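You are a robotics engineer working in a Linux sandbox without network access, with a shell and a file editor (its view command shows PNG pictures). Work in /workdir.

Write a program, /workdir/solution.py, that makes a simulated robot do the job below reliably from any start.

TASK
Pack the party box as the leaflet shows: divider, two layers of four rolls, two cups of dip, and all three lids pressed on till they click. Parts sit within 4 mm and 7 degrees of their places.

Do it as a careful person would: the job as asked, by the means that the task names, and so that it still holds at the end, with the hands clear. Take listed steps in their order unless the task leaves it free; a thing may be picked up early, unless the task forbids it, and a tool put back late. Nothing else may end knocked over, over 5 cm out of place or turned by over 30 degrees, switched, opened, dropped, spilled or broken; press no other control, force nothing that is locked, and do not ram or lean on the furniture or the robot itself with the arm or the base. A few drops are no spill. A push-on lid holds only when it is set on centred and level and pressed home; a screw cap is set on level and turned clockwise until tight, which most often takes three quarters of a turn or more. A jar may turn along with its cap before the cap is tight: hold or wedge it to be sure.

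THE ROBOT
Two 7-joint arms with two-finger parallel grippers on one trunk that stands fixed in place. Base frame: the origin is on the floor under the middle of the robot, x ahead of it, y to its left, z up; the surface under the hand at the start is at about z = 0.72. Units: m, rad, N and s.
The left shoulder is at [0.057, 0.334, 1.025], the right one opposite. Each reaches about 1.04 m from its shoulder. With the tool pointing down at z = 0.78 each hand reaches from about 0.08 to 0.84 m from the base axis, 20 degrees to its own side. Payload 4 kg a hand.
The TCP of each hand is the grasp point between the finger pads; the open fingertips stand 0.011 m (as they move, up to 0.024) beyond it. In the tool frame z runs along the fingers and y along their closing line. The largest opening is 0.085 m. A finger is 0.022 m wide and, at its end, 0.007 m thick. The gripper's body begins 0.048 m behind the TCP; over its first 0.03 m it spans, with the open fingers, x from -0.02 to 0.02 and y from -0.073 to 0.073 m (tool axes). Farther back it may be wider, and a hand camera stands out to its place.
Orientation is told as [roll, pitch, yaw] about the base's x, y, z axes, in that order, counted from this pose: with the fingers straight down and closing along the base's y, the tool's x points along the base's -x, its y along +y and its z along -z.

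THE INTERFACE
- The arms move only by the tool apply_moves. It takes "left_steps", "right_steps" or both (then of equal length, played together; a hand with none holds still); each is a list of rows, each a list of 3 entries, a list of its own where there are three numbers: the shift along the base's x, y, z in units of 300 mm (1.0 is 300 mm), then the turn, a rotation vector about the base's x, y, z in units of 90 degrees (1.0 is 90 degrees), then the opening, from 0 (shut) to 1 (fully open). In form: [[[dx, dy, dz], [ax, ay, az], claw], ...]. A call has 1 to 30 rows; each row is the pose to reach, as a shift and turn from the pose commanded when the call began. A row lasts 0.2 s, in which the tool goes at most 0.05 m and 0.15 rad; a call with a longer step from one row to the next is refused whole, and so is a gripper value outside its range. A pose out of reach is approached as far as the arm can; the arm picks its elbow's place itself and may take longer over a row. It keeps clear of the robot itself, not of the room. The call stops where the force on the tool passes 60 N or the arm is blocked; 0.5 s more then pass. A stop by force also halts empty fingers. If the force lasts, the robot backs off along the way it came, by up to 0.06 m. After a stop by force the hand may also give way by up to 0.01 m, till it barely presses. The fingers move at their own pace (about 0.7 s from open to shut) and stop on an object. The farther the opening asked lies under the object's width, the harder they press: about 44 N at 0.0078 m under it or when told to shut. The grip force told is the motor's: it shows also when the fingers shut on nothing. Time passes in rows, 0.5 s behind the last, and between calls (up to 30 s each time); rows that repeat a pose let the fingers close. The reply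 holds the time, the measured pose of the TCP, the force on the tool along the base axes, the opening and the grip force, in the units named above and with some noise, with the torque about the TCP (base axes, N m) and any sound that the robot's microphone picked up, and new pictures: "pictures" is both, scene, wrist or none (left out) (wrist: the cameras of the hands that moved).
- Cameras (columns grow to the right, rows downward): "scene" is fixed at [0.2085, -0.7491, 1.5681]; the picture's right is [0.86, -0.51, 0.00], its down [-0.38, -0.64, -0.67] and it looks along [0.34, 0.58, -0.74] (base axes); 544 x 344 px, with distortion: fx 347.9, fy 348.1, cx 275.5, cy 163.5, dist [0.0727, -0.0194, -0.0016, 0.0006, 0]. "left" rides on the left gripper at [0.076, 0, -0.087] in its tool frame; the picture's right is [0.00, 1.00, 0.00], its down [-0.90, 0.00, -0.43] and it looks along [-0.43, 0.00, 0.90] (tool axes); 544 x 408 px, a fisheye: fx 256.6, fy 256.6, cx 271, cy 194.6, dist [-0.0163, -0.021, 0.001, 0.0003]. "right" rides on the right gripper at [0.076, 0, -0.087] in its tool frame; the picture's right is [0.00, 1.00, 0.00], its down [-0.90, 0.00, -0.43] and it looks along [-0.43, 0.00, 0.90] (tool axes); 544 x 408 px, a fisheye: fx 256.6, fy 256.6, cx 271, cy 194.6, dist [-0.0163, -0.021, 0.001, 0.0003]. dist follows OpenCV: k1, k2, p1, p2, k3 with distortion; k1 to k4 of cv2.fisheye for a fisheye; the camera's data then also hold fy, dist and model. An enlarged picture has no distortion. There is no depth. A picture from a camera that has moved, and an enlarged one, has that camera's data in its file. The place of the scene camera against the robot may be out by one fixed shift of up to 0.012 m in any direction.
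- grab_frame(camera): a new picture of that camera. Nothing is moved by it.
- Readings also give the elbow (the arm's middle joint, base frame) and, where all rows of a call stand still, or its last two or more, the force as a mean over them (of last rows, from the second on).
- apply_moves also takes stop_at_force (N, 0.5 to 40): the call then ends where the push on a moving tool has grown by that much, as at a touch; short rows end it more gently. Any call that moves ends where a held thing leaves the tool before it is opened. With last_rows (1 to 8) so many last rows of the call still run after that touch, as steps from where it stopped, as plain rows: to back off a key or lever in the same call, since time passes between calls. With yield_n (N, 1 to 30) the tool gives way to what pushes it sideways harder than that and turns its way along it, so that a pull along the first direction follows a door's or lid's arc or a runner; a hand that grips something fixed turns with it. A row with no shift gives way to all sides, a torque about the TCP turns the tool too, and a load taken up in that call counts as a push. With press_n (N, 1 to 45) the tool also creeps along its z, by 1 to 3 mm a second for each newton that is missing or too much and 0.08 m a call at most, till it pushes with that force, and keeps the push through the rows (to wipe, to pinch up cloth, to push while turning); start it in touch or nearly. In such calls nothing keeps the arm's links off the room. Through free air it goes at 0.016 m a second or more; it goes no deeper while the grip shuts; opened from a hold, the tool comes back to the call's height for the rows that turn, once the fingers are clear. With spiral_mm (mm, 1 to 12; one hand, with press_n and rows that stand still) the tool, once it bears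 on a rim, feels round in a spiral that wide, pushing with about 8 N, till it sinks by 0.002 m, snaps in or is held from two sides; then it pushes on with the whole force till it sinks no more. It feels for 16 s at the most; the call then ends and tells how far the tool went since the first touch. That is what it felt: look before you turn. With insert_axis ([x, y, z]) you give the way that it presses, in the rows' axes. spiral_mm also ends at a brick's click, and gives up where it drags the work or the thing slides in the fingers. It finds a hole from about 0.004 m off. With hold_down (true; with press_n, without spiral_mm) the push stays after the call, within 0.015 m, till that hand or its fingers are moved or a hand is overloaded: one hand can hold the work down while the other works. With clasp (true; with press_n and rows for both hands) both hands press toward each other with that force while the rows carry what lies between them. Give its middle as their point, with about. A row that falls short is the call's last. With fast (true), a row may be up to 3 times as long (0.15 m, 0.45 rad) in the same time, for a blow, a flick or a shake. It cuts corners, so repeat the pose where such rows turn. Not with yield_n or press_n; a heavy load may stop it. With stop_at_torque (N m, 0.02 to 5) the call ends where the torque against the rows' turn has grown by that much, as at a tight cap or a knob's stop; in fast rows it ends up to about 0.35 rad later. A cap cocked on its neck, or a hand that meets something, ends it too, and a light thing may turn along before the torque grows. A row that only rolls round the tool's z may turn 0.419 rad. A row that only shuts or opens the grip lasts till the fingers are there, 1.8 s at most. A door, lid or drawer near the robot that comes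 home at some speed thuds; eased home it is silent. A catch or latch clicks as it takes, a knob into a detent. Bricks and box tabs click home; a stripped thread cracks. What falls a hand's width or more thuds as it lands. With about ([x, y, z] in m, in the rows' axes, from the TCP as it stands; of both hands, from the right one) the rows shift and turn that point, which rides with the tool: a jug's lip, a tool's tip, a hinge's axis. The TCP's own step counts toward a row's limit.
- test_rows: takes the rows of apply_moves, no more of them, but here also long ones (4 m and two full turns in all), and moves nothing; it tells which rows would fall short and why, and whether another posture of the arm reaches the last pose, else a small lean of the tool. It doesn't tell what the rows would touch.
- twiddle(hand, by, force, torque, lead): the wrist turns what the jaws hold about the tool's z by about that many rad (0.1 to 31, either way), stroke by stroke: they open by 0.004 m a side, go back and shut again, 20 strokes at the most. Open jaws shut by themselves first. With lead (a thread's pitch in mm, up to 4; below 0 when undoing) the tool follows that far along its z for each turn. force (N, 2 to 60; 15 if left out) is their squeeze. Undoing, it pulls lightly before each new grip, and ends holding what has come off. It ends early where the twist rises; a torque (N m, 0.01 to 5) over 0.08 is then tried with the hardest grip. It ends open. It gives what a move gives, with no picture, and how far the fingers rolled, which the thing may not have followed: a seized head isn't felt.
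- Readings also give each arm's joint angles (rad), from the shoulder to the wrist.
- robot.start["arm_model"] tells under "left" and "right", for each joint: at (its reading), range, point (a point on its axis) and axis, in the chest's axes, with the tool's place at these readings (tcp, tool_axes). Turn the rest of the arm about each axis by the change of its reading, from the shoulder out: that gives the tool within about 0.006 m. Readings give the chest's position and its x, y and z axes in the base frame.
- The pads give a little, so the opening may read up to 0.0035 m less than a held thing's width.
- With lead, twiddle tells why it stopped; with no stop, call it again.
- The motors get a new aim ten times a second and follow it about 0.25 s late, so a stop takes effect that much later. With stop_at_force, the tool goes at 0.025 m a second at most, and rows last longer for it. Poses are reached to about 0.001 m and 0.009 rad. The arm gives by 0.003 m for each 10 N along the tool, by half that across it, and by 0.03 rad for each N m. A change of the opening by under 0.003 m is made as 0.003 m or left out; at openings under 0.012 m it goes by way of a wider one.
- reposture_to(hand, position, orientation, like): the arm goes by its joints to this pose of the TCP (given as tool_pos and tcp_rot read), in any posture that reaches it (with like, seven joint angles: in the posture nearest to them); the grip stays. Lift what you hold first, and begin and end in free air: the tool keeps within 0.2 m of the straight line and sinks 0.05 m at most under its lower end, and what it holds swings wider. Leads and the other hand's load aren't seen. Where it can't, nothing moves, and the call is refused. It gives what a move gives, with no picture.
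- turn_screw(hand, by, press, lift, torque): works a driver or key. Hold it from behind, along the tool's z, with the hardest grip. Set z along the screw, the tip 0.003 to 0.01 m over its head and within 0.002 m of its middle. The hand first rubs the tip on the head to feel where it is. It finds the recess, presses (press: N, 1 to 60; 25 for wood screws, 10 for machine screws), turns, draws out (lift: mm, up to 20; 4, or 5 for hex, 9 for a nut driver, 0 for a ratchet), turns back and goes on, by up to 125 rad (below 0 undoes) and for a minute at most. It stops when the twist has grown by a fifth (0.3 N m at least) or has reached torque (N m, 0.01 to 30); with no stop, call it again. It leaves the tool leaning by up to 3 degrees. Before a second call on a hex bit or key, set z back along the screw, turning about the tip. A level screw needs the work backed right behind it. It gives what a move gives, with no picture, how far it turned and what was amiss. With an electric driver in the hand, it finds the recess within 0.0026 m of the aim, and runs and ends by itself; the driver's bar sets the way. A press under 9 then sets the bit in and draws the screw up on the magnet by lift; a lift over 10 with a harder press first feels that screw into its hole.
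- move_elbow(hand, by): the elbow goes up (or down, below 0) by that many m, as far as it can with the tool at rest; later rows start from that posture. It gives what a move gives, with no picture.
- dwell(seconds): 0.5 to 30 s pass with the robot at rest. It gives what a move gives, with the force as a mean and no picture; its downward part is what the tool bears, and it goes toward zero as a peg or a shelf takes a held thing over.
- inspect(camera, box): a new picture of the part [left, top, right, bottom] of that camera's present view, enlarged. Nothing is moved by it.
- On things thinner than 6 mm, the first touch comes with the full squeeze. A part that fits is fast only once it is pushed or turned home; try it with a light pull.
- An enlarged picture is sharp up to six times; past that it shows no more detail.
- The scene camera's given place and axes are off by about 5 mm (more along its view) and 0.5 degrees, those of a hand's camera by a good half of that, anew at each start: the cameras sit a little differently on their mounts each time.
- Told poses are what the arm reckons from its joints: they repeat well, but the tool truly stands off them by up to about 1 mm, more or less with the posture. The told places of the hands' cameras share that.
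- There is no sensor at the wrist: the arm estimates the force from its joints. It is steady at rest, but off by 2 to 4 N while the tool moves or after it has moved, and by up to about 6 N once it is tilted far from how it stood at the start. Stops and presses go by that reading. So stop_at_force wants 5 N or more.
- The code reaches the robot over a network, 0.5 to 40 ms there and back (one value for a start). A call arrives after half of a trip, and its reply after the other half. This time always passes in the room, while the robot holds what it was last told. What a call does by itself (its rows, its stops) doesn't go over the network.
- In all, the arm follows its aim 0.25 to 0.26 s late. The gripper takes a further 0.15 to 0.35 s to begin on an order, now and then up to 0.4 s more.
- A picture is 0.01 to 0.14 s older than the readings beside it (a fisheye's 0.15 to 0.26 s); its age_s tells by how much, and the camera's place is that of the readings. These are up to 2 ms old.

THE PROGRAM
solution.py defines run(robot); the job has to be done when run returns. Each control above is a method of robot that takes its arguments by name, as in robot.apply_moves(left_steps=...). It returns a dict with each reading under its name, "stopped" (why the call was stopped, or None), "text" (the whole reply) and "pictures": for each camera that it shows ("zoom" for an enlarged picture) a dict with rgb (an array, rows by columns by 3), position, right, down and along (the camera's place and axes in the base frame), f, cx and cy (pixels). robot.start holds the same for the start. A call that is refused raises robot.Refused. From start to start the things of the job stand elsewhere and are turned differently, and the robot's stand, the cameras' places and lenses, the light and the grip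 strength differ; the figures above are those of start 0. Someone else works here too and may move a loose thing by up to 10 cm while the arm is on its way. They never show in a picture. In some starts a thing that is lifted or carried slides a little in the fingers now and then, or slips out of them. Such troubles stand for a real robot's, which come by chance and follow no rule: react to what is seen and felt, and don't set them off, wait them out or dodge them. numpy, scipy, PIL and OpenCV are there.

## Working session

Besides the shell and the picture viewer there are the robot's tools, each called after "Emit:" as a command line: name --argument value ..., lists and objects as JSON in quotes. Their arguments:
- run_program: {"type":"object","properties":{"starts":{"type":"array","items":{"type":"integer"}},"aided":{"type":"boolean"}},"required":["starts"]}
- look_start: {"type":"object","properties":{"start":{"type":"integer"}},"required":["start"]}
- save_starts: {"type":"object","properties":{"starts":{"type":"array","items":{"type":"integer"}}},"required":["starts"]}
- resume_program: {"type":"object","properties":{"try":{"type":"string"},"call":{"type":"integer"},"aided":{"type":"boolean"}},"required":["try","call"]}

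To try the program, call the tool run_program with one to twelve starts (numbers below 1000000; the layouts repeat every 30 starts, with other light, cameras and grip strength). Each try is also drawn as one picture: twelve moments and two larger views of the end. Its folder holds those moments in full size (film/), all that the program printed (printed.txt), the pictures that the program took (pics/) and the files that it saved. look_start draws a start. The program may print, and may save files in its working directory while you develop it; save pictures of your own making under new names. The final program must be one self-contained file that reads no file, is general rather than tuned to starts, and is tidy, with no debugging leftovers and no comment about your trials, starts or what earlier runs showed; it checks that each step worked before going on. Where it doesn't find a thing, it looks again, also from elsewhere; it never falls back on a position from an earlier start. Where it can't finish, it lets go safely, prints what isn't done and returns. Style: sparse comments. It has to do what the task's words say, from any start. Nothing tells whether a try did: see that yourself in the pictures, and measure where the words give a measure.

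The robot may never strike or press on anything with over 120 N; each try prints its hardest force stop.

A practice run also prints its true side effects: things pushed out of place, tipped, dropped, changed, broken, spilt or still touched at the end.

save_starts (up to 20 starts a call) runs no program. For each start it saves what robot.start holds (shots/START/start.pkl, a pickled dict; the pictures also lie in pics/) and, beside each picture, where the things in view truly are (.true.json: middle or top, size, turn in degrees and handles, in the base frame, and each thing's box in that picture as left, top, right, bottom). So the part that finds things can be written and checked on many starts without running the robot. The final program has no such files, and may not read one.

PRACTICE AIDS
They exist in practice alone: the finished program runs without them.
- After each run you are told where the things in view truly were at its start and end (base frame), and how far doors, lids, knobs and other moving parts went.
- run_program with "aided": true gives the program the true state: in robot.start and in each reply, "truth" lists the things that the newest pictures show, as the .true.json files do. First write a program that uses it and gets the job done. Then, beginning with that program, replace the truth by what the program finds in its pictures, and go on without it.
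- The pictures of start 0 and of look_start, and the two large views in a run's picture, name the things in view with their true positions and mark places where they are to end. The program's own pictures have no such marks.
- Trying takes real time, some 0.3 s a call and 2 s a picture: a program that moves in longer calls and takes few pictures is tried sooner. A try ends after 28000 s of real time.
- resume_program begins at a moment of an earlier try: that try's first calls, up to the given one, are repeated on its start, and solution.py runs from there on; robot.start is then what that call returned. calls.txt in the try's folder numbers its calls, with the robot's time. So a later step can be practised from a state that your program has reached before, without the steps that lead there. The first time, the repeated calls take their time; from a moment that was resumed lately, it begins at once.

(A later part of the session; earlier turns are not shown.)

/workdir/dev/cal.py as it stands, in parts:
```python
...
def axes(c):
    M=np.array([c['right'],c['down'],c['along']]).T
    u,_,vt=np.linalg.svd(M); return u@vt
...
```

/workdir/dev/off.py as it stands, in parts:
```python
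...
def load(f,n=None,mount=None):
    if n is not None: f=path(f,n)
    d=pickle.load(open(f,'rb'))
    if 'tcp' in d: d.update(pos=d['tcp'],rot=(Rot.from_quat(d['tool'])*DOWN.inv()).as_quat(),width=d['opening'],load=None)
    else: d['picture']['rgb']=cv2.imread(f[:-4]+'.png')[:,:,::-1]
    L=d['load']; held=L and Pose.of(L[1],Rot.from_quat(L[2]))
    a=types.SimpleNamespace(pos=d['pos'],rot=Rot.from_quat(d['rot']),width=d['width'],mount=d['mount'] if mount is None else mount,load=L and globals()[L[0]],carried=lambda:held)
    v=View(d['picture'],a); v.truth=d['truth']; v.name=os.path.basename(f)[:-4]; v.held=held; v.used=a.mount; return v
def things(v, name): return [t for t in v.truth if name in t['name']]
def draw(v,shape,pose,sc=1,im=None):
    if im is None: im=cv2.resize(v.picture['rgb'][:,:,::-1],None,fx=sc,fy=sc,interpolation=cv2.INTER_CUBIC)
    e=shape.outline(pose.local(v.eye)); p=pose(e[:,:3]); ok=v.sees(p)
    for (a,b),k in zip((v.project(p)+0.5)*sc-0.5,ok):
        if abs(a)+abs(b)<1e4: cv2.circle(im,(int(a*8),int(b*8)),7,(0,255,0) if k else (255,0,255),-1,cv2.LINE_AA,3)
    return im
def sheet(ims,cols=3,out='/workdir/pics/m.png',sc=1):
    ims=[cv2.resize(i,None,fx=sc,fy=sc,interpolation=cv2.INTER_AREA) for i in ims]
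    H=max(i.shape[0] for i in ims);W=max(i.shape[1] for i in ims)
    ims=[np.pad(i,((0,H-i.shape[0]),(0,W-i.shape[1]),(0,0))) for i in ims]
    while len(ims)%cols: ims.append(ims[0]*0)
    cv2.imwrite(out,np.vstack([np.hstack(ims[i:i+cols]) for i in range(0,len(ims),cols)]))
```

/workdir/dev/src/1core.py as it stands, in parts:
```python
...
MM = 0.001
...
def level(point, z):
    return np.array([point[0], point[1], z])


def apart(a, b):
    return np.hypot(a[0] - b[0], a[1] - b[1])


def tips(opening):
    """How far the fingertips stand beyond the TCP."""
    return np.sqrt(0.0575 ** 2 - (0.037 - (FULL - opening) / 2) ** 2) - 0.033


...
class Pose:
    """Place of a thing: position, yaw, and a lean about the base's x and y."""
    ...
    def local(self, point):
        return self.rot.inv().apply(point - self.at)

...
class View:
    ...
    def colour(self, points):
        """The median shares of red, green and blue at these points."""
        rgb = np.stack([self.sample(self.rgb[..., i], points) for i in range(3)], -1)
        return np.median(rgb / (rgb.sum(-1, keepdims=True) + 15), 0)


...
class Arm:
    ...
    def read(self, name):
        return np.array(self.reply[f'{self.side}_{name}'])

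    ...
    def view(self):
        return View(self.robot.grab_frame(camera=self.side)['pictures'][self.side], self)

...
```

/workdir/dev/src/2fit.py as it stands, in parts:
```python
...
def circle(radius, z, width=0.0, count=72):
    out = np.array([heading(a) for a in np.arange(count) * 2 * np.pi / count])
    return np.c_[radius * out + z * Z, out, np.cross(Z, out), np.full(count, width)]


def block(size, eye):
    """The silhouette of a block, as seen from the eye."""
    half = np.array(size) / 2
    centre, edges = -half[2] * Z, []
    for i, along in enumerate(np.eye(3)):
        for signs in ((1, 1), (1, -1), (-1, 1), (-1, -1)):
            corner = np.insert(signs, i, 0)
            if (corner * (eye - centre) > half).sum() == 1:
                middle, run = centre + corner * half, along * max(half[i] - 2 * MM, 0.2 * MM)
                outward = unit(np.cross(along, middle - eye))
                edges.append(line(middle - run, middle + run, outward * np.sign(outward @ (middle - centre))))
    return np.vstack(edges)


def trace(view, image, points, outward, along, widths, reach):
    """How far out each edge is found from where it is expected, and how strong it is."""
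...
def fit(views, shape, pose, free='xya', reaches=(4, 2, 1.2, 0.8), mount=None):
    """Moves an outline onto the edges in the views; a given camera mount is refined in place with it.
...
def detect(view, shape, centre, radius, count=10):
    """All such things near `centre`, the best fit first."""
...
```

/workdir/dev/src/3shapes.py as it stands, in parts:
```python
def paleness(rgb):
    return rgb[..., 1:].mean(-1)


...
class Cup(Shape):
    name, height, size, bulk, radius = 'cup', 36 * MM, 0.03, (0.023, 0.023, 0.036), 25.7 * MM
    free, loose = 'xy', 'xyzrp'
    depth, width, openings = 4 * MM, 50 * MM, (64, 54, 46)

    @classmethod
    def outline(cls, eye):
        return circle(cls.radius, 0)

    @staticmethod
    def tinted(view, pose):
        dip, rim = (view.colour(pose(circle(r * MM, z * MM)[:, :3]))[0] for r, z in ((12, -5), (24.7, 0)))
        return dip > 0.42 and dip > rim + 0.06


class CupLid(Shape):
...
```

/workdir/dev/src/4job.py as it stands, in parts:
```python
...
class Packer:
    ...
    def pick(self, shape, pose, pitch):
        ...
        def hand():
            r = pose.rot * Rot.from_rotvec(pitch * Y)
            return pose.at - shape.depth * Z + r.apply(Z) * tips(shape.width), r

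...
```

View /workdir/pics/m.png

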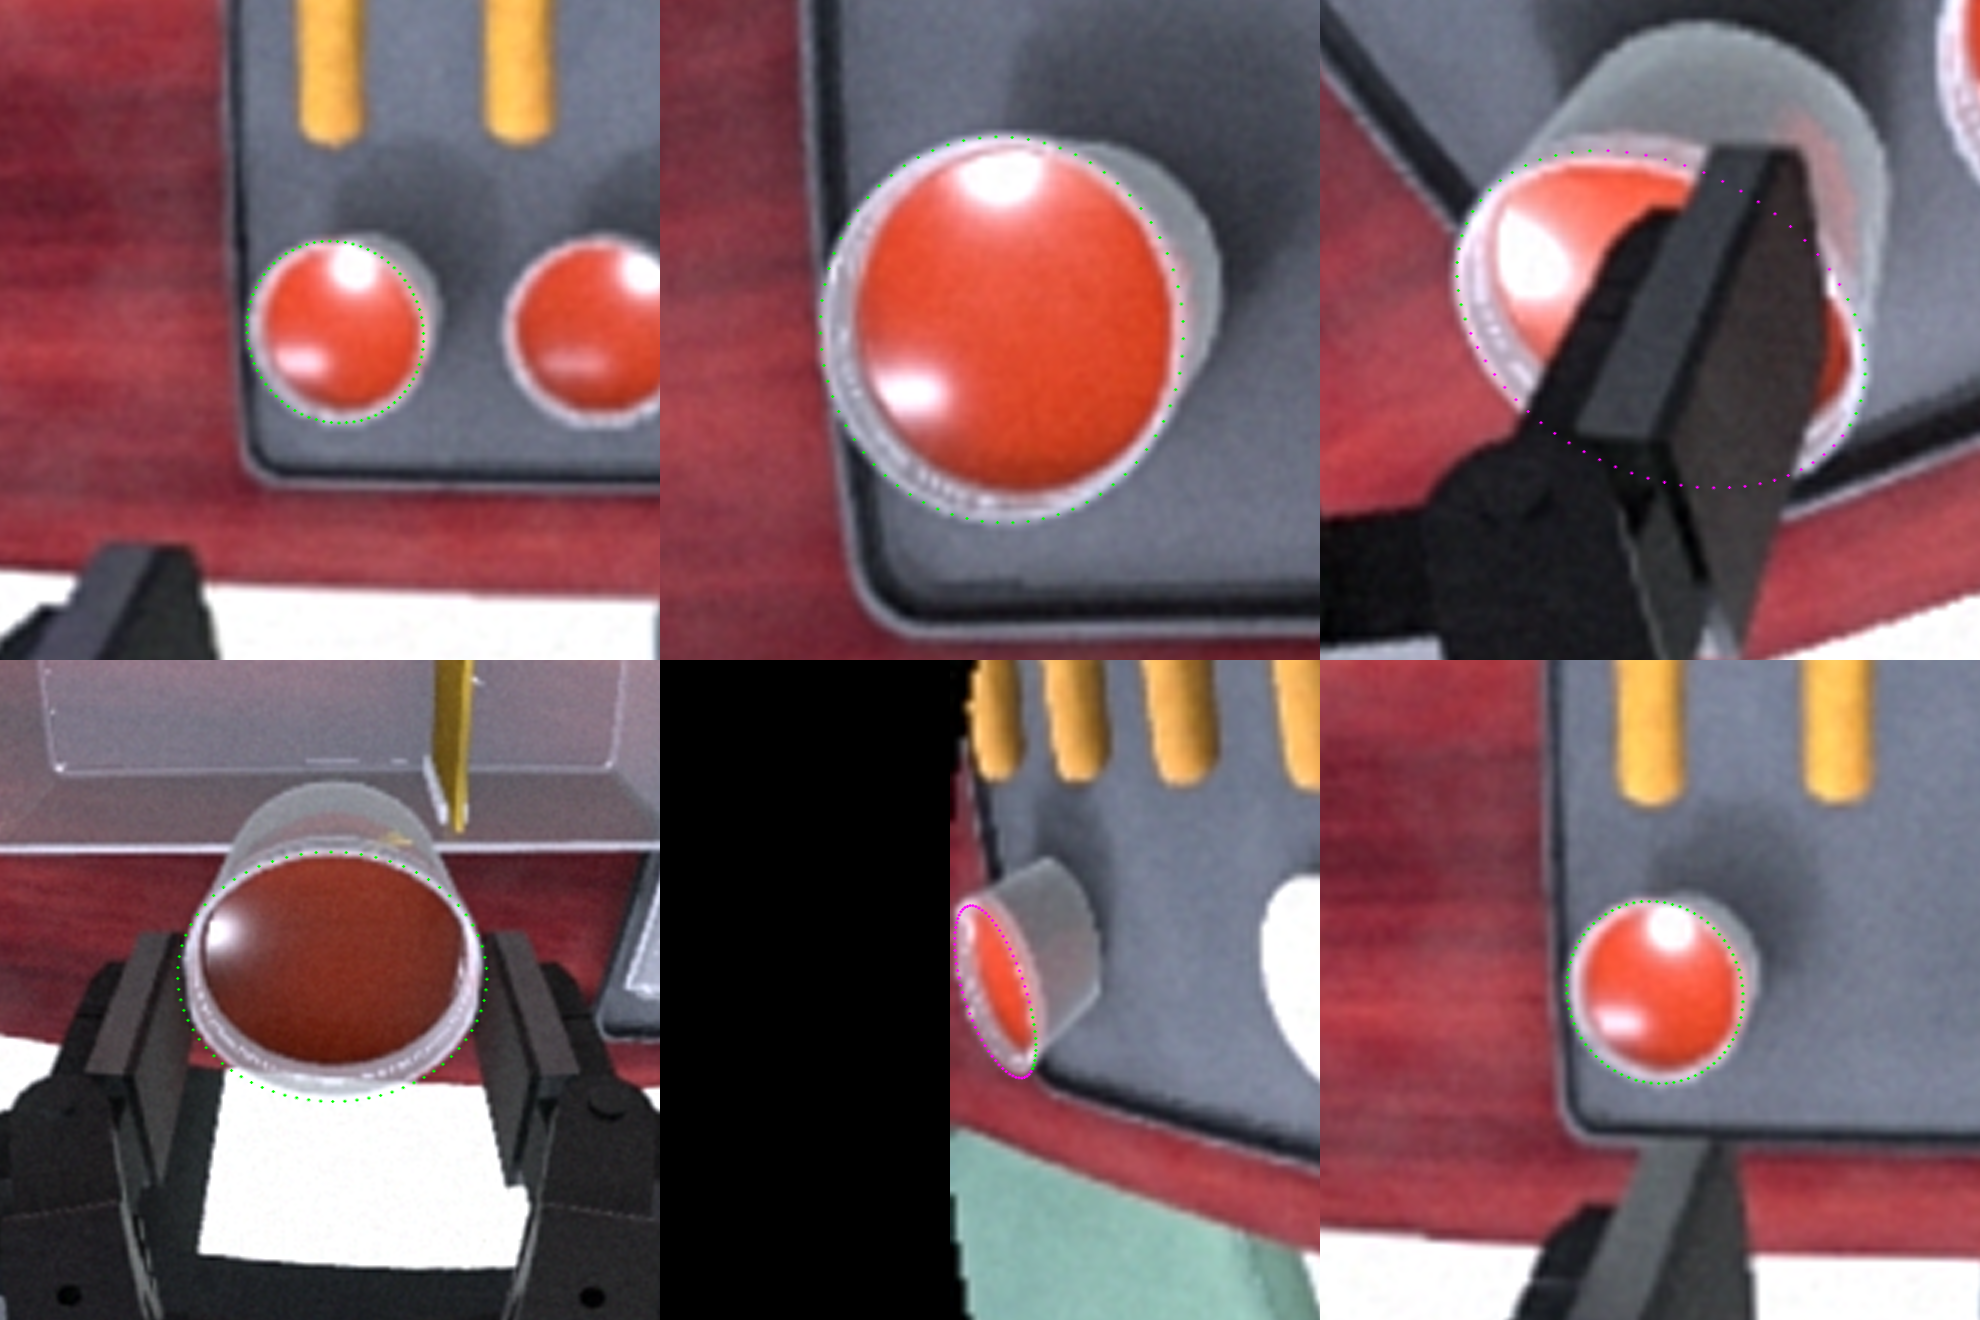

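```bash
cd /workdir; ls runs/016_start0 runs/017_start0 runs/019_start3 runs/020_start3 | grep -i "pkl" | tr '\n' ' '; cat > /tmp/a.py <<'E'
exec(open('/workdir/dev/off.py').read())
for n in (33,34,35):
    v=load(23,n); print(n,v.hand,v.opening,tips(v.opening),v.held)
    for t in things(v,'dip cup'): print('   ',t)
E
python /tmp/a.py
```

```text
001_r_v.pkl 002_r_box.pkl 003_r_find.pkl 004_r_cup.pkl 005_r_cupz.pkl 006_r_cupover.pkl 007_r_cupoverz.pkl 008_r_box.pkl 009_r_find.pkl 010_r_cup.pkl 011_r_cupz.pkl 012_r_find.pkl 013_r_cup.pkl 014_r_cupz.pkl 015_r_cupover.pkl 016_r_cupoverz.pkl 017_r_box.pkl 018_r_cuptop.pkl 019_r_cuptopz.pkl 020_r_cuptop.pkl 021_r_cuptopz.pkl 022_r_cuptop.pkl 023_r_cuptopz.pkl 024_r_cuptop.pkl 025_r_cuptopz.pkl 026_r_cups.pkl 027_r_cupsz.pkl 028_r_find.pkl 029_r_v.pkl 030_r_lidz.pkl 031_r_cuplid.pkl 032_r_cuplidz.pkl 033_r_held.pkl 034_r_heldz.pkl 035_r_heldzz.pkl 036_r_held.pkl 037_r_heldz.pkl 038_r_heldzz.pkl 001_r_lid.pkl 002_r_lidz.pkl 003_r_cup.pkl 004_r_cupz.pkl 005_r_cup.pkl 006_r_cupz.pkl 007_r_held.pkl 008_r_heldz.pkl 009_r_drop.pkl 010_r_dropz.pkl 011_r_res.pkl 012_r_resz.pkl 013_r_cup.pkl 014_r_cupz.pkl 015_r_held.pkl 016_r_heldz.pkl 017_r_drop.pkl 018_r_dropz.pkl 019_r_res.pkl 020_r_resz.pkl 021_r_drag.pkl 022_r_dragz.pkl 023_r_v.pkl 024_r_drag.pkl 025_r_dragz.pkl 026_r_v.pkl 027_r_drag.pkl 028_r_dragz.pkl 029_r_v.pkl 001_l_survey.pkl 002_l_cal.pkl 003_l_cal.pkl 004_l_cal.pkl 005_l_cal.pkl 006_l_cal.pkl 007_l_v.pkl 008_l_lid.pkl 009_l_lidz.pkl 010_l_cup.pkl 011_l_cupz.pkl 012_l_cup.pkl 013_l_cupz.pkl 014_l_held.pkl 015_l_heldz.pkl 016_l_drop.pkl 017_l_dropz.pkl 018_l_res.pkl 019_l_resz.pkl 020_l_drag.pkl 021_l_dragz.pkl 022_l_v.pkl 023_l_drag.pkl 024_l_dragz.pkl 025_l_v.pkl 026_l_drag.pkl 027_l_dragz.pkl 028_l_v.pkl 029_l_drag.pkl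 030_l_dragz.pkl 031_l_v.pkl 032_l_end.pkl 033_l_endz.pkl 001_l_survey.pkl 002_l_cal.pkl 003_l_cal.pkl 004_l_cal.pkl 005_l_cal.pkl 006_l_cal.pkl 007_l_v.pkl 008_l_lid.pkl 009_l_lidz.pkl 010_l_cup.pkl 011_l_cupz.pkl 012_l_v.pkl 013_l_cup.pkl 014_l_cupz.pkl 015_l_v.pkl 016_l_held.pkl 017_l_heldz.pkl 018_l_drop.pkl 019_l_dropz.pkl 020_l_res.pkl 021_l_resz.pkl 022_l_cup.pkl 023_l_cupz.pkl 024_l_v.pkl 025_l_held.pkl 026_l_heldz.pkl 027_l_drop.pkl 028_l_dropz.pkl 029_l_res.pkl 030_l_resz.pkl 031_l_drag.pkl 032_l_dragz.pkl 033_l_v.pkl 034_l_drag.pkl 035_l_dragz.pkl 036_l_v.pkl 037_l_cup.pkl 038_l_cupz.pkl 039_l_v.pkl 040_l_held.pkl 041_l_heldz.pkl 042_l_drop.pkl 043_l_dropz.pkl 044_l_res.pkl 045_l_resz.pkl 046_l_drag.pkl 047_l_dragz.pkl 048_l_v.pkl 049_l_drag.pkl 050_l_dragz.pkl 051_l_v.pkl 052_l_drag.pkl 053_l_dragz.pkl 054_l_v.pkl 055_l_drag.pkl 056_l_dragz.pkl 057_l_v.pkl 058_l_lid.pkl 059_l_lidz.pkl 060_l_lid.pkl 061_l_lidz.pkl 062_l_lid.pkl 063_l_lidz.pkl 064_l_lid.pkl 065_l_lidz.pkl 066_l_cup.pkl 067_l_cupz.pkl 068_l_v.pkl 069_l_held.pkl 070_l_heldz.pkl 071_l_drop.pkl 072_l_dropz.pkl 073_l_res.pkl 074_l_resz.pkl 33 [469.10 193.80 806.90 a150.11 l0.1,0.2 s0.00] 0.064 0.018107020065740477 None
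    {'name': 'dip cup', 'centre': [0.468, 0.269, 0.742], 'size': [0.051, 0.051, 0.036], 'yaw': -90.0, 'tilt': 0, 'foot_top_z': [0.724, 0.76]}
    {'name': 'dip cup', 'centre': [0.468, 0.196, 0.742], 'size': [0.051, 0.051, 0.036], 'yaw': -90.0, 'tilt': 0, 'foot_top_z': [0.724, 0.76]}
34 [532.40 -150.90 885.30 a-173.89 l-0.2,0.2 s0.00] 0.0488 0.021357037262897248 [532.31 -151.41 868.10 a-174.01 l-0.4,-0.1 s0.00]
    {'name': 'dip cup', 'centre': [0.468, 0.269, 0.742], 'size': [0.051, 0.051, 0.036], 'yaw': -90.0, 'tilt': 0, 'foot_top_z': [0.724, 0.76]}
    {'name': 'dip cup', 'centre': [0.533, -0.15, 0.849], 'size': [0.051, 0.051, 0.036], 'yaw': -51.0, 'tilt': 0, 'foot_top_z': [0.831, 0.867]}
35 [616.10 -211.20 852.60 a96.19 l-4.0,-0.1 s0.00] 0.0488 0.021357037262897248 [615.37 -210.85 826.08 a96.08 l-0.1,0.2 s0.00]
    {'name': 'dip cup', 'centre': [0.468, 0.269, 0.742], 'size': [0.051, 0.051, 0.036], 'yaw': -90.0, 'tilt': 0, 'foot_top_z': [0.724, 0.76]}
    {'name': 'dip cup', 'centre': [0.616, -0.213, 0.816], 'size': [0.051, 0.051, 0.036], 'yaw': -141.0, 'tilt': 4, 'foot_top_z': [0.796, 0.837]}
```

```bash
cd /workdir; cat > /tmp/a.py <<'E'
exec(open('/workdir/dev/off.py').read())
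fs=['016_start0/005_r_cupz','016_start0/007_r_cupoverz','016_start0/019_r_cuptopz','017_start0/004_r_cupz','019_start3/011_l_cupz','020_start3/014_l_cupz']
ims=[]
for f in fs:
    v=load('runs/'+f+'.pkl'); ims.append(cv2.resize(v.picture['rgb'][:,:,::-1],(640,640)))
    print(f,v.eye,v.focal,v.rgb.shape,[(t['centre'],t['tilt']) for t in things(v,'dip cup')] if v.truth else None)
sheet(ims,3)
E
python /tmp/a.py
```

```text
016_start0/005_r_cupz [0.47642411 0.12187766 0.91349444] [1092.6 1092.6] (544, 544, 3) [([0.468, 0.269, 0.742], 0), ([0.468, 0.196, 0.742], 0)]
016_start0/007_r_cupoverz [ 0.61244438 -0.2899105   0.93008822] [722.2 722.2] (544, 544, 3) [([0.468, 0.269, 0.742], 0), ([0.606, -0.216, 0.807], 0)]
016_start0/019_r_cuptopz [ 0.61249768 -0.21685029  0.90889687] [723.8 723.8] (544, 544, 3) [([0.459, 0.271, 0.742], 0), ([0.612, -0.215, 0.742], 0)]
017_start0/004_r_cupz [0.4667644  0.19343132 0.90888751] [809.5 809.5] (544, 544, 3) [([0.468, 0.269, 0.742], 0), ([0.468, 0.196, 0.742], 0)]
019_start3/011_l_cupz [0.2587358  0.15577639 0.89310809] [695.3 695.3] (544, 544, 3) [([0.259, 0.266, 0.742], 0), ([0.26, 0.193, 0.742], 0)]
020_start3/014_l_cupz [0.27356466 0.1746904  0.90529174] [877.4 877.4] (544, 544, 3) [([0.259, 0.266, 0.742], 0), ([0.26, 0.193, 0.742], 0)]
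```

View /workdir/pics/m.png

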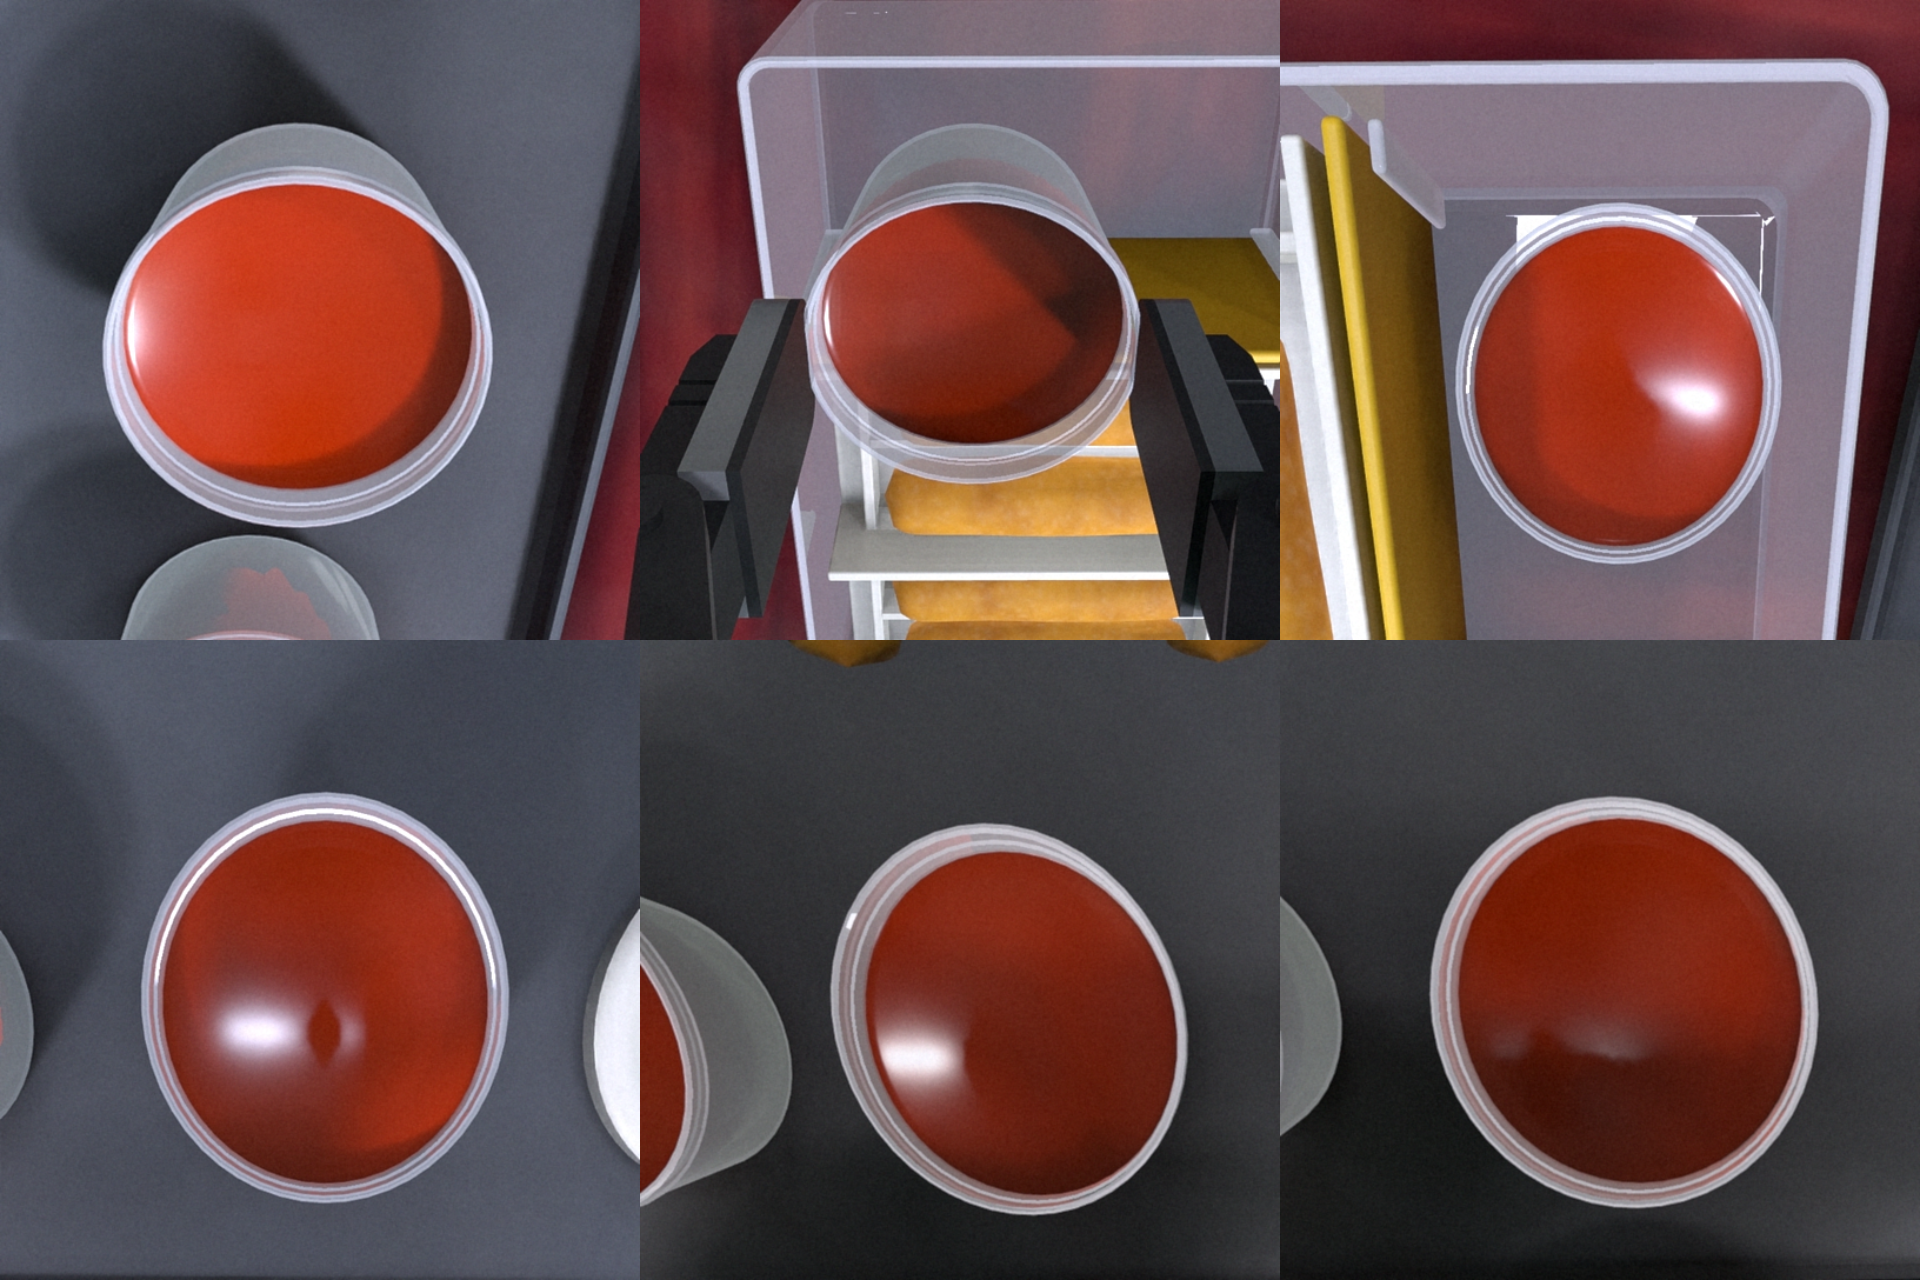

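```bash
cd /workdir; cat > /tmp/a.py <<'E'
exec(open('/workdir/dev/off.py').read())
def bound(eye,rings,pick):
    cs=[circle(r,z) for r,z in rings]
    sup=[(r*eye[2]-z*(c[:,3:6]@eye))/(eye[2]-z) for (r,z),c in zip(rings,cs)]
    k=pick(sup,axis=0); return np.array(cs)[k,np.arange(72)]
def outl(eye,q):
    ro,h,ri,rd,d=q*MM
    a=bound(eye,[(ro,0),(ro,-h)],np.argmax); b=bound(eye,[(ri,0),(rd,-d)],np.argmin); b[:,3:6]*=-1
    return np.vstack([a,b])
fs=['016_start0/005_r_cupz','016_start0/011_r_cupz','016_start0/019_r_cuptopz','016_start0/021_r_cuptopz','017_start0/004_r_cupz','019_start3/011_l_cupz','020_start3/014_l_cupz','020_start3/011_l_cupz']
vs=[load('runs/'+f+'.pkl') for f in fs]
q=np.array([25.5,3,23.5,23.5,5]); ps=[]
class S(Cup):
    @staticmethod
    def outline(eye): return outl(eye,q)
for v in vs:
    c=v.eye+v.axes[:,2]*(.76-v.eye[2])/v.axes[2,2]
    t=min(things(v,'dip cup'),key=lambda t:apart(t['centre'],c)); ps.append(fit([v],S,Pose(level(t['centre'],.76)),'xy',(3,2,1,.7)))
for it in range(4):
    F=[]
    for v,p in zip(vs,ps):
        e=outl(p.local(v.eye),q); P=p(e[:,:3]); off,st=trace(v,paleness(v.rgb),P,e[:,3:6],e[:,6:9],e[:,9],.8*MM)
        P=P+e[:,3:6]*off[:,None]; ray=P-v.eye; F.append((v,P-ray*((P[:,2]-.76)/ray[:,2])[:,None],st>2,e[:,3:6]))
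    def res(x):
        out=[]
        for i,(v,P,ok,n) in enumerate(F):
            p=Pose(np.r_[x[5+2*i:7+2*i]*MM,.76]); Q=p(outl(p.local(v.eye),x[:5])[:,:3]); ray=Q-v.eye; Q=Q-ray*((Q[:,2]-.76)/ray[:,2])[:,None]
            out.append((((P-Q)*n).sum(1)/MM)[ok])
        return np.concatenate(out)
    r=least_squares(res,np.r_[q,np.ravel([p.at[:2]/MM for p in ps])],loss='cauchy',f_scale=.15)
    q=r.x[:5]; ps=[Pose(np.r_[r.x[5+2*i:7+2*i]*MM,.76]) for i in range(len(vs))]; print(q.round(2),np.median(abs(r.fun)).round(3))
ims=[]
for v,p in zip(vs,ps):
    print(fit([v],S,p,'xy',(1,.6)),fit([v],S,p,'xyzrp',(1,.6))); ims.append(draw(v,S,p))
sheet(ims[:8],4,sc=.9)
for n in (34,35):
    v=load(23,n); p=fit([v],S,v.held,'xyzrp',(3,2,1.2,.8)); print(v.held,p,things(v,'dip cup')[1])
v=load('runs/016_start0/007_r_cupoverz.pkl'); t=things(v,'dip cup')[1]; print(fit([v],S,Pose(np.array(t['centre'])+.018*Z),'xyzrp'),t)
for n in (21,32,33,38):
    v=load(23,n); print(n,[fit([v],S,Pose(level(t['centre'],.76)),'xy',(4,2,1.2)) for t in things(v,'dip cup')])
E
python /tmp/a.py
```

```text
[25.74  3.68 24.53 23.87  7.19] 0.037
[25.74  3.8  24.56 23.89  7.27] 0.035
[25.74  3.79 24.56 23.89  7.27] 0.036
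[25.74  3.79 24.56 23.89  7.27] 0.036
[468.55 195.21 760.00 a0.00 s0.99] [468.53 195.16 760.10 a0.00 l0.0,-0.2 s0.99]
[468.39 268.24 760.00 a0.00 s0.99] [468.36 268.30 759.86 a0.00 l0.0,-0.2 s0.99]
[611.81 -216.68 760.00 a0.00 s0.94] [611.81 -216.69 759.93 a0.00 l0.1,-0.0 s0.94]
[611.60 -216.29 760.00 a0.00 s0.95] [611.60 -216.27 760.32 a0.00 l-0.1,-0.1 s0.96]
[468.99 193.91 760.00 a0.00 s1.00] [468.97 193.91 760.06 a0.00 l-0.0,-0.1 s1.00]
[259.41 192.21 760.00 a0.00 s1.00] [259.40 192.25 759.82 a0.00 l0.1,-0.1 s1.00]
[259.44 192.29 760.00 a0.00 s1.00] [259.39 192.33 759.35 a0.00 l0.3,0.1 s1.00]
[259.08 192.52 760.00 a0.00 s1.00] [259.04 192.42 760.35 a0.00 l0.1,-0.2 s1.00]
[532.31 -151.41 868.10 a-174.01 l-0.4,-0.1 s0.00] [530.84 -151.64 864.74 a-174.01 l-0.5,1.3 s0.72] {'name': 'dip cup', 'centre': [0.533, -0.15, 0.849], 'size': [0.051, 0.051, 0.036], 'yaw': -51.0, 'tilt': 0, 'foot_top_z': [0.831, 0.867]}
[615.37 -210.85 826.08 a96.08 l-0.1,0.2 s0.00] [616.06 -211.02 831.45 a96.08 l-2.6,-0.2 s0.71] {'name': 'dip cup', 'centre': [0.616, -0.213, 0.816], 'size': [0.051, 0.051, 0.036], 'yaw': -141.0, 'tilt': 4, 'foot_top_z': [0.796, 0.837]}
[605.18 -215.24 823.33 a0.00 l1.1,0.2 s0.88] {'name': 'dip cup', 'centre': [0.606, -0.216, 0.807], 'size': [0.051, 0.051, 0.036], 'yaw': -94.0, 'tilt': 0, 'foot_top_z': [0.789, 0.826]}
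21 [[468.84 269.66 760.00 a0.00 s0.62], [469.03 196.14 760.00 a0.00 s0.55]]
32 [[469.17 267.78 760.00 a0.00 s0.91], [468.85 194.14 760.00 a0.00 s0.97]]
33 [[468.77 268.96 760.00 a0.00 s0.73], [468.32 194.77 760.00 a0.00 s0.85]]
38 [[468.88 269.34 760.00 a0.00 s0.63], [610.34 -216.85 760.00 a0.00 s0.49]]
```

```bash
cd /workdir; python - <<'E'
f='dev/src/2fit.py'; s=open(f).read()
s=s.replace('''def block(size, eye):''','''def bound(rings, eye, pick):
    """The outermost or innermost of several (radius, height) rings, as seen from the eye."""
    circles = np.array([circle(radius, z) for radius, z in rings])
    spans = [(radius * eye[2] - z * (circles[0, :, 3:6] @ eye)) / (eye[2] - z) for radius, z in rings]
    return circles[pick(spans, axis=0), np.arange(circles.shape[1])]


def block(size, eye):''')
open(f,'w').write(s)
f='dev/src/3shapes.py'; s=open(f).read()
s=s.replace('''        return circle(cls.radius, 0)

    @staticmethod
    def tinted(view, pose):
        dip, rim = (view.colour(pose(circle(r * MM, z * MM)[:, :3]))[0] for r, z in ((12, -5), (24.7, 0)))
        return dip > 0.42 and dip > rim + 0.06''','''        rim = bound([(cls.radius, 0), (cls.radius, -3.8 * MM)], eye, np.argmax)
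        dip = bound([(24.55 * MM, 0), (23.9 * MM, -7.3 * MM)], eye, np.argmin)
        dip[:, 3:6] *= -1
        return np.vstack([rim, dip])

    @staticmethod
    def tinted(view, pose):
        return view.colour(pose(circle(14 * MM, -7 * MM)[:, :3]))[0] > 0.42''')
s=s.replace('''    free, loose = 'xy', 'xyzrp'
    depth, width, openings = 4 * MM''','''    blur, free, loose = 0.9, 'xy', 'xyzrp'
    depth, width, openings = 4 * MM''')
s=s.replace("(0.023, 0.023, 0.036), 25.7 * MM","(0.023, 0.023, 0.036), 25.75 * MM")
open(f,'w').write(s)
E
cat > /tmp/a.py <<'E'
exec(open('/workdir/dev/off.py').read())
ims=[]
for f in ('016_start0/007_r_cupoverz','016_start0/016_r_cupoverz','023_start0/034r_examine','023_start0/035r_bring'):
  v=load('runs/'+f+'.pkl'); t=max(things(v,'dip cup'),key=lambda t:t['centre'][2]); print(f,v.opening,t['centre'],t['tilt'])
  for sy in (1,.98,.96,.94):
   for sx in (1,2-sy):
    class S(Cup):
        @classmethod
        def outline(cls,eye):
            e=Cup.outline(eye); e[:,1]*=sy; e[:,0]*=sx; return e
    p=fit([v],S,Pose(np.array(t['centre'])+.018*Z,v.hand.yaw),'xyzrp'); print('  ',sx,sy,p,np.median(abs(p.misses)).round(3))
for n in (21,32,33,38,37,39,40,41):
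    v=load(23,n); print(n,detect(v,Cup,np.array([.5,.15,.76]),.3,16))
E
python /tmp/a.py
```

```text
016_start0/007_r_cupoverz 0.0488 [0.606, -0.216, 0.807] 0
   1 1 [605.17 -215.20 823.25 a96.20 l1.2,0.2 s0.91] 0.231
   1 1 [605.17 -215.20 823.25 a96.20 l1.2,0.2 s0.91] 0.231
   1 0.98 [605.28 -216.38 825.29 a96.20 l-0.1,0.0 s0.92] 0.094
   1.02 0.98 [605.24 -216.07 825.13 a96.20 l-1.4,-0.1 s0.90] 0.087
   1 0.96 [605.34 -217.42 827.05 a96.20 l-1.2,-0.1 s0.88] 0.159
   1.04 0.96 [605.18 -216.68 826.47 a96.20 l-3.5,-0.3 s0.88] 0.359
   1 0.94 [605.40 -218.49 828.89 a96.20 l-2.3,-0.2 s0.89] 0.344
   1.06 0.94 [605.23 -217.60 828.38 a96.20 l-5.6,-0.7 s0.72] 0.552
016_start0/016_r_cupoverz 0.0455 [0.459, 0.271, 0.742] 0Traceback (most recent call last):
  File "/tmp/a.py", line 11, in <module>
    p=fit([v],S,Pose(np.array(t['centre'])+.018*Z,v.hand.yaw),'xyzrp'); print('  ',sx,sy,p,np.median(abs(p.misses)).round(3))
                                                                                                         ^^^^^^^^
AttributeError: 'Pose' object has no attribute 'misses'
```

```bash
cd /workdir; cat > /tmp/a.py <<'E'
exec(open('/workdir/dev/off.py').read())
for f in ('017_start0/008_r_heldz','019_start3/015_l_heldz','020_start3/017_l_heldz','020_start3/041_l_heldz','020_start3/070_l_heldz'):
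  v=load('runs/'+f+'.pkl'); t=max(things(v,'cup lid'),key=lambda t:t['centre'][2]); print(f,v.opening,t['centre'],t['foot_top_z'],t['tilt'],v.hand, round(tips(v.opening)*1e3,1))
  for sy in (1,.99,.98,.97):
    class S(CupLid):
        @classmethod
        def outline(cls,eye):
            e=CupLid.outline(eye); e[:,1]*=sy; return e
    p=fit([v],S,Pose(np.array(t['centre'])+.0045*Z,v.hand.yaw),'xyzrp',(3,2,1,.6)); print('  ',sy,p,(v.hand.local(p.at)*1e3).round(2),np.median(abs(p.misses)).round(3))
for n in (21,32,33,38,37,39,40,41):
    v=load(23,n); print(n,detect(v,Cup,np.array([.5,.15,.76]),.3,16),detect(v,CupLid,np.array([.5,.15,.733]),.3,16))
E
python /tmp/a.py
```

```text
017_start0/008_r_heldz 0.0565 [0.468, 0.194, 0.781] [0.777, 0.786] 0 [468.70 193.10 802.30 a-179.79 l-0.1,-0.0 s0.00] 19.9
   1 [468.01 192.13 785.44 a-179.79 l-0.1,0.3 s0.90] [  0.69   0.94 -16.86] 0.21
   0.99 [468.60 192.15 786.38 a-179.79 l-0.2,-0.4 s0.79] [  0.1    0.92 -15.93] 0.251
   0.98 [469.20 192.15 787.33 a-179.79 l-0.2,-1.1 s0.77] [ -0.5    0.92 -14.98] 0.308
   0.97 [469.86 192.14 788.34 a-179.79 l-0.2,-1.9 s0.73] [ -1.15   0.93 -13.96] 0.325
019_start3/015_l_heldz 0.0564 [0.261, 0.191, 0.782] [0.778, 0.787] 1 [260.00 191.90 803.40 a-179.98 l0.2,0.4 s0.00] 19.9
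   1 [260.81 190.71 784.54 a-179.98 l-0.6,8.5 s0.60] [ -0.94   1.26 -18.84] 0.597
   0.99 [261.33 190.70 785.43 a-179.98 l-0.7,7.6 s0.61] [ -1.45   1.27 -17.96] 0.708
   0.98 [261.96 190.68 786.49 a-179.98 l-0.5,6.5 s0.65] [ -2.08   1.29 -16.89] 0.594
   0.97 [262.51 190.66 787.44 a-179.98 l-0.4,5.7 s0.66] [ -2.62   1.3  -15.93] 0.681
020_start3/017_l_heldz 0.0564 [0.262, 0.192, 0.783] [0.778, 0.788] 0 [259.70 192.30 803.80 a-179.98 l0.1,0.0 s0.00] 19.9
   1 [261.00 190.99 784.92 a-179.98 l-0.4,8.4 s0.65] [ -1.3    1.35 -18.88] 0.583
   0.99 [261.46 190.97 785.80 a-179.98 l-0.3,7.7 s0.60] [ -1.76   1.37 -18.  ] 0.582
   0.98 [261.62 190.89 786.01 a-179.98 l-1.2,7.3 s0.64] [ -1.92   1.45 -17.79] 0.663
   0.97 [261.94 190.72 786.63 a-179.98 l-0.8,6.8 s0.55] [ -2.24   1.62 -17.17] 0.707
020_start3/041_l_heldz 0.0561 [0.259, 0.188, 0.782] [0.778, 0.787] 0 [258.90 189.00 802.60 a179.98 l-0.2,0.4 s0.00] 20.0
   1 [261.22 188.15 787.80 a179.98 l-1.4,4.6 s0.65] [ -2.42   0.81 -14.79] 0.623
   0.99 [261.59 188.16 788.45 a179.98 l-1.3,3.9 s0.62] [ -2.78   0.8  -14.13] 0.646
   0.98 [261.95 188.03 789.14 a179.98 l-0.9,3.2 s0.63] [ -3.14   0.93 -13.44] 0.618
   0.97 [262.25 187.89 789.69 a179.98 l-0.3,2.7 s0.59] [ -3.44   1.07 -12.89] 0.698
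020_start3/070_l_heldz 0.0537 [0.247, 0.144, 0.752] [0.718, 0.785] 90 [262.50 191.80 803.00 a-179.79 l0.0,-0.1 s0.00] 20.4
   1 [245.03 141.47 751.74 a-179.79 l-0.7,0.6 s0.47] [ 17.76  50.27 -51.23] 0.991
   0.99 [254.38 143.80 765.02 a-179.79 l0.1,0.1 s0.39] [  8.37  47.97 -37.96] 1.16
   0.98 [244.62 142.20 750.97 a-179.79 l0.0,0.1 s0.51] [ 18.16  49.54 -52.  ] 0.963
   0.97 [235.21 140.12 737.92 a-179.79 l-0.7,2.5 s0.57] [ 27.6   51.58 -65.02] 0.918
21 [[468.57 195.63 760.00 a0.00 s0.92], [468.51 269.31 760.00 a0.00 s0.87]] [[468.06 122.30 733.00 a0.00 s0.97], [467.45 49.12 733.00 a0.00 s0.73]]
32 [[468.84 194.13 760.00 a0.00 s0.99], [469.17 267.77 760.00 a0.00 s0.95]] [[468.45 120.90 733.00 a0.00 s0.75], [468.06 47.65 733.00 a0.00 s0.75]]
33 [[468.31 194.78 760.00 a0.00 s0.89]] [[467.93 47.98 733.00 a0.00 s0.72], [468.36 121.19 733.00 a0.00 s0.70]]
38 [[468.61 268.92 760.00 a0.00 s0.88]] [[467.93 122.25 733.00 a0.00 s0.87], [467.24 48.89 733.00 a0.00 s0.71]]
37 [[469.68 271.92 760.00 a0.00 s0.69]] []
39 [] [[469.59 52.24 733.00 a0.00 s0.65]]
40 [[468.02 271.93 760.00 a0.00 s0.76]] [[467.72 51.99 733.00 a0.00 s0.71]]
41 [[467.69 269.27 760.00 a0.00 s0.85]] [[468.06 48.94 733.00 a0.00 s0.65]]
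```

```bash
cd /workdir; cat > /tmp/a.py <<'E'
exec(open('/workdir/dev/off.py').read())
ims=[]
for f in ('017_start0/008_r_heldz','020_start3/017_l_heldz','017_start0/002_r_lidz','020_start3/009_l_lidz','020_start3/021_l_resz','020_start3/030_l_resz'):
  v=load('runs/'+f+'.pkl'); ims.append(cv2.resize(v.picture['rgb'][:,:,::-1],(660,660)))
sheet(ims,3)
E
python /tmp/a.py
```

```text
(no output)
```

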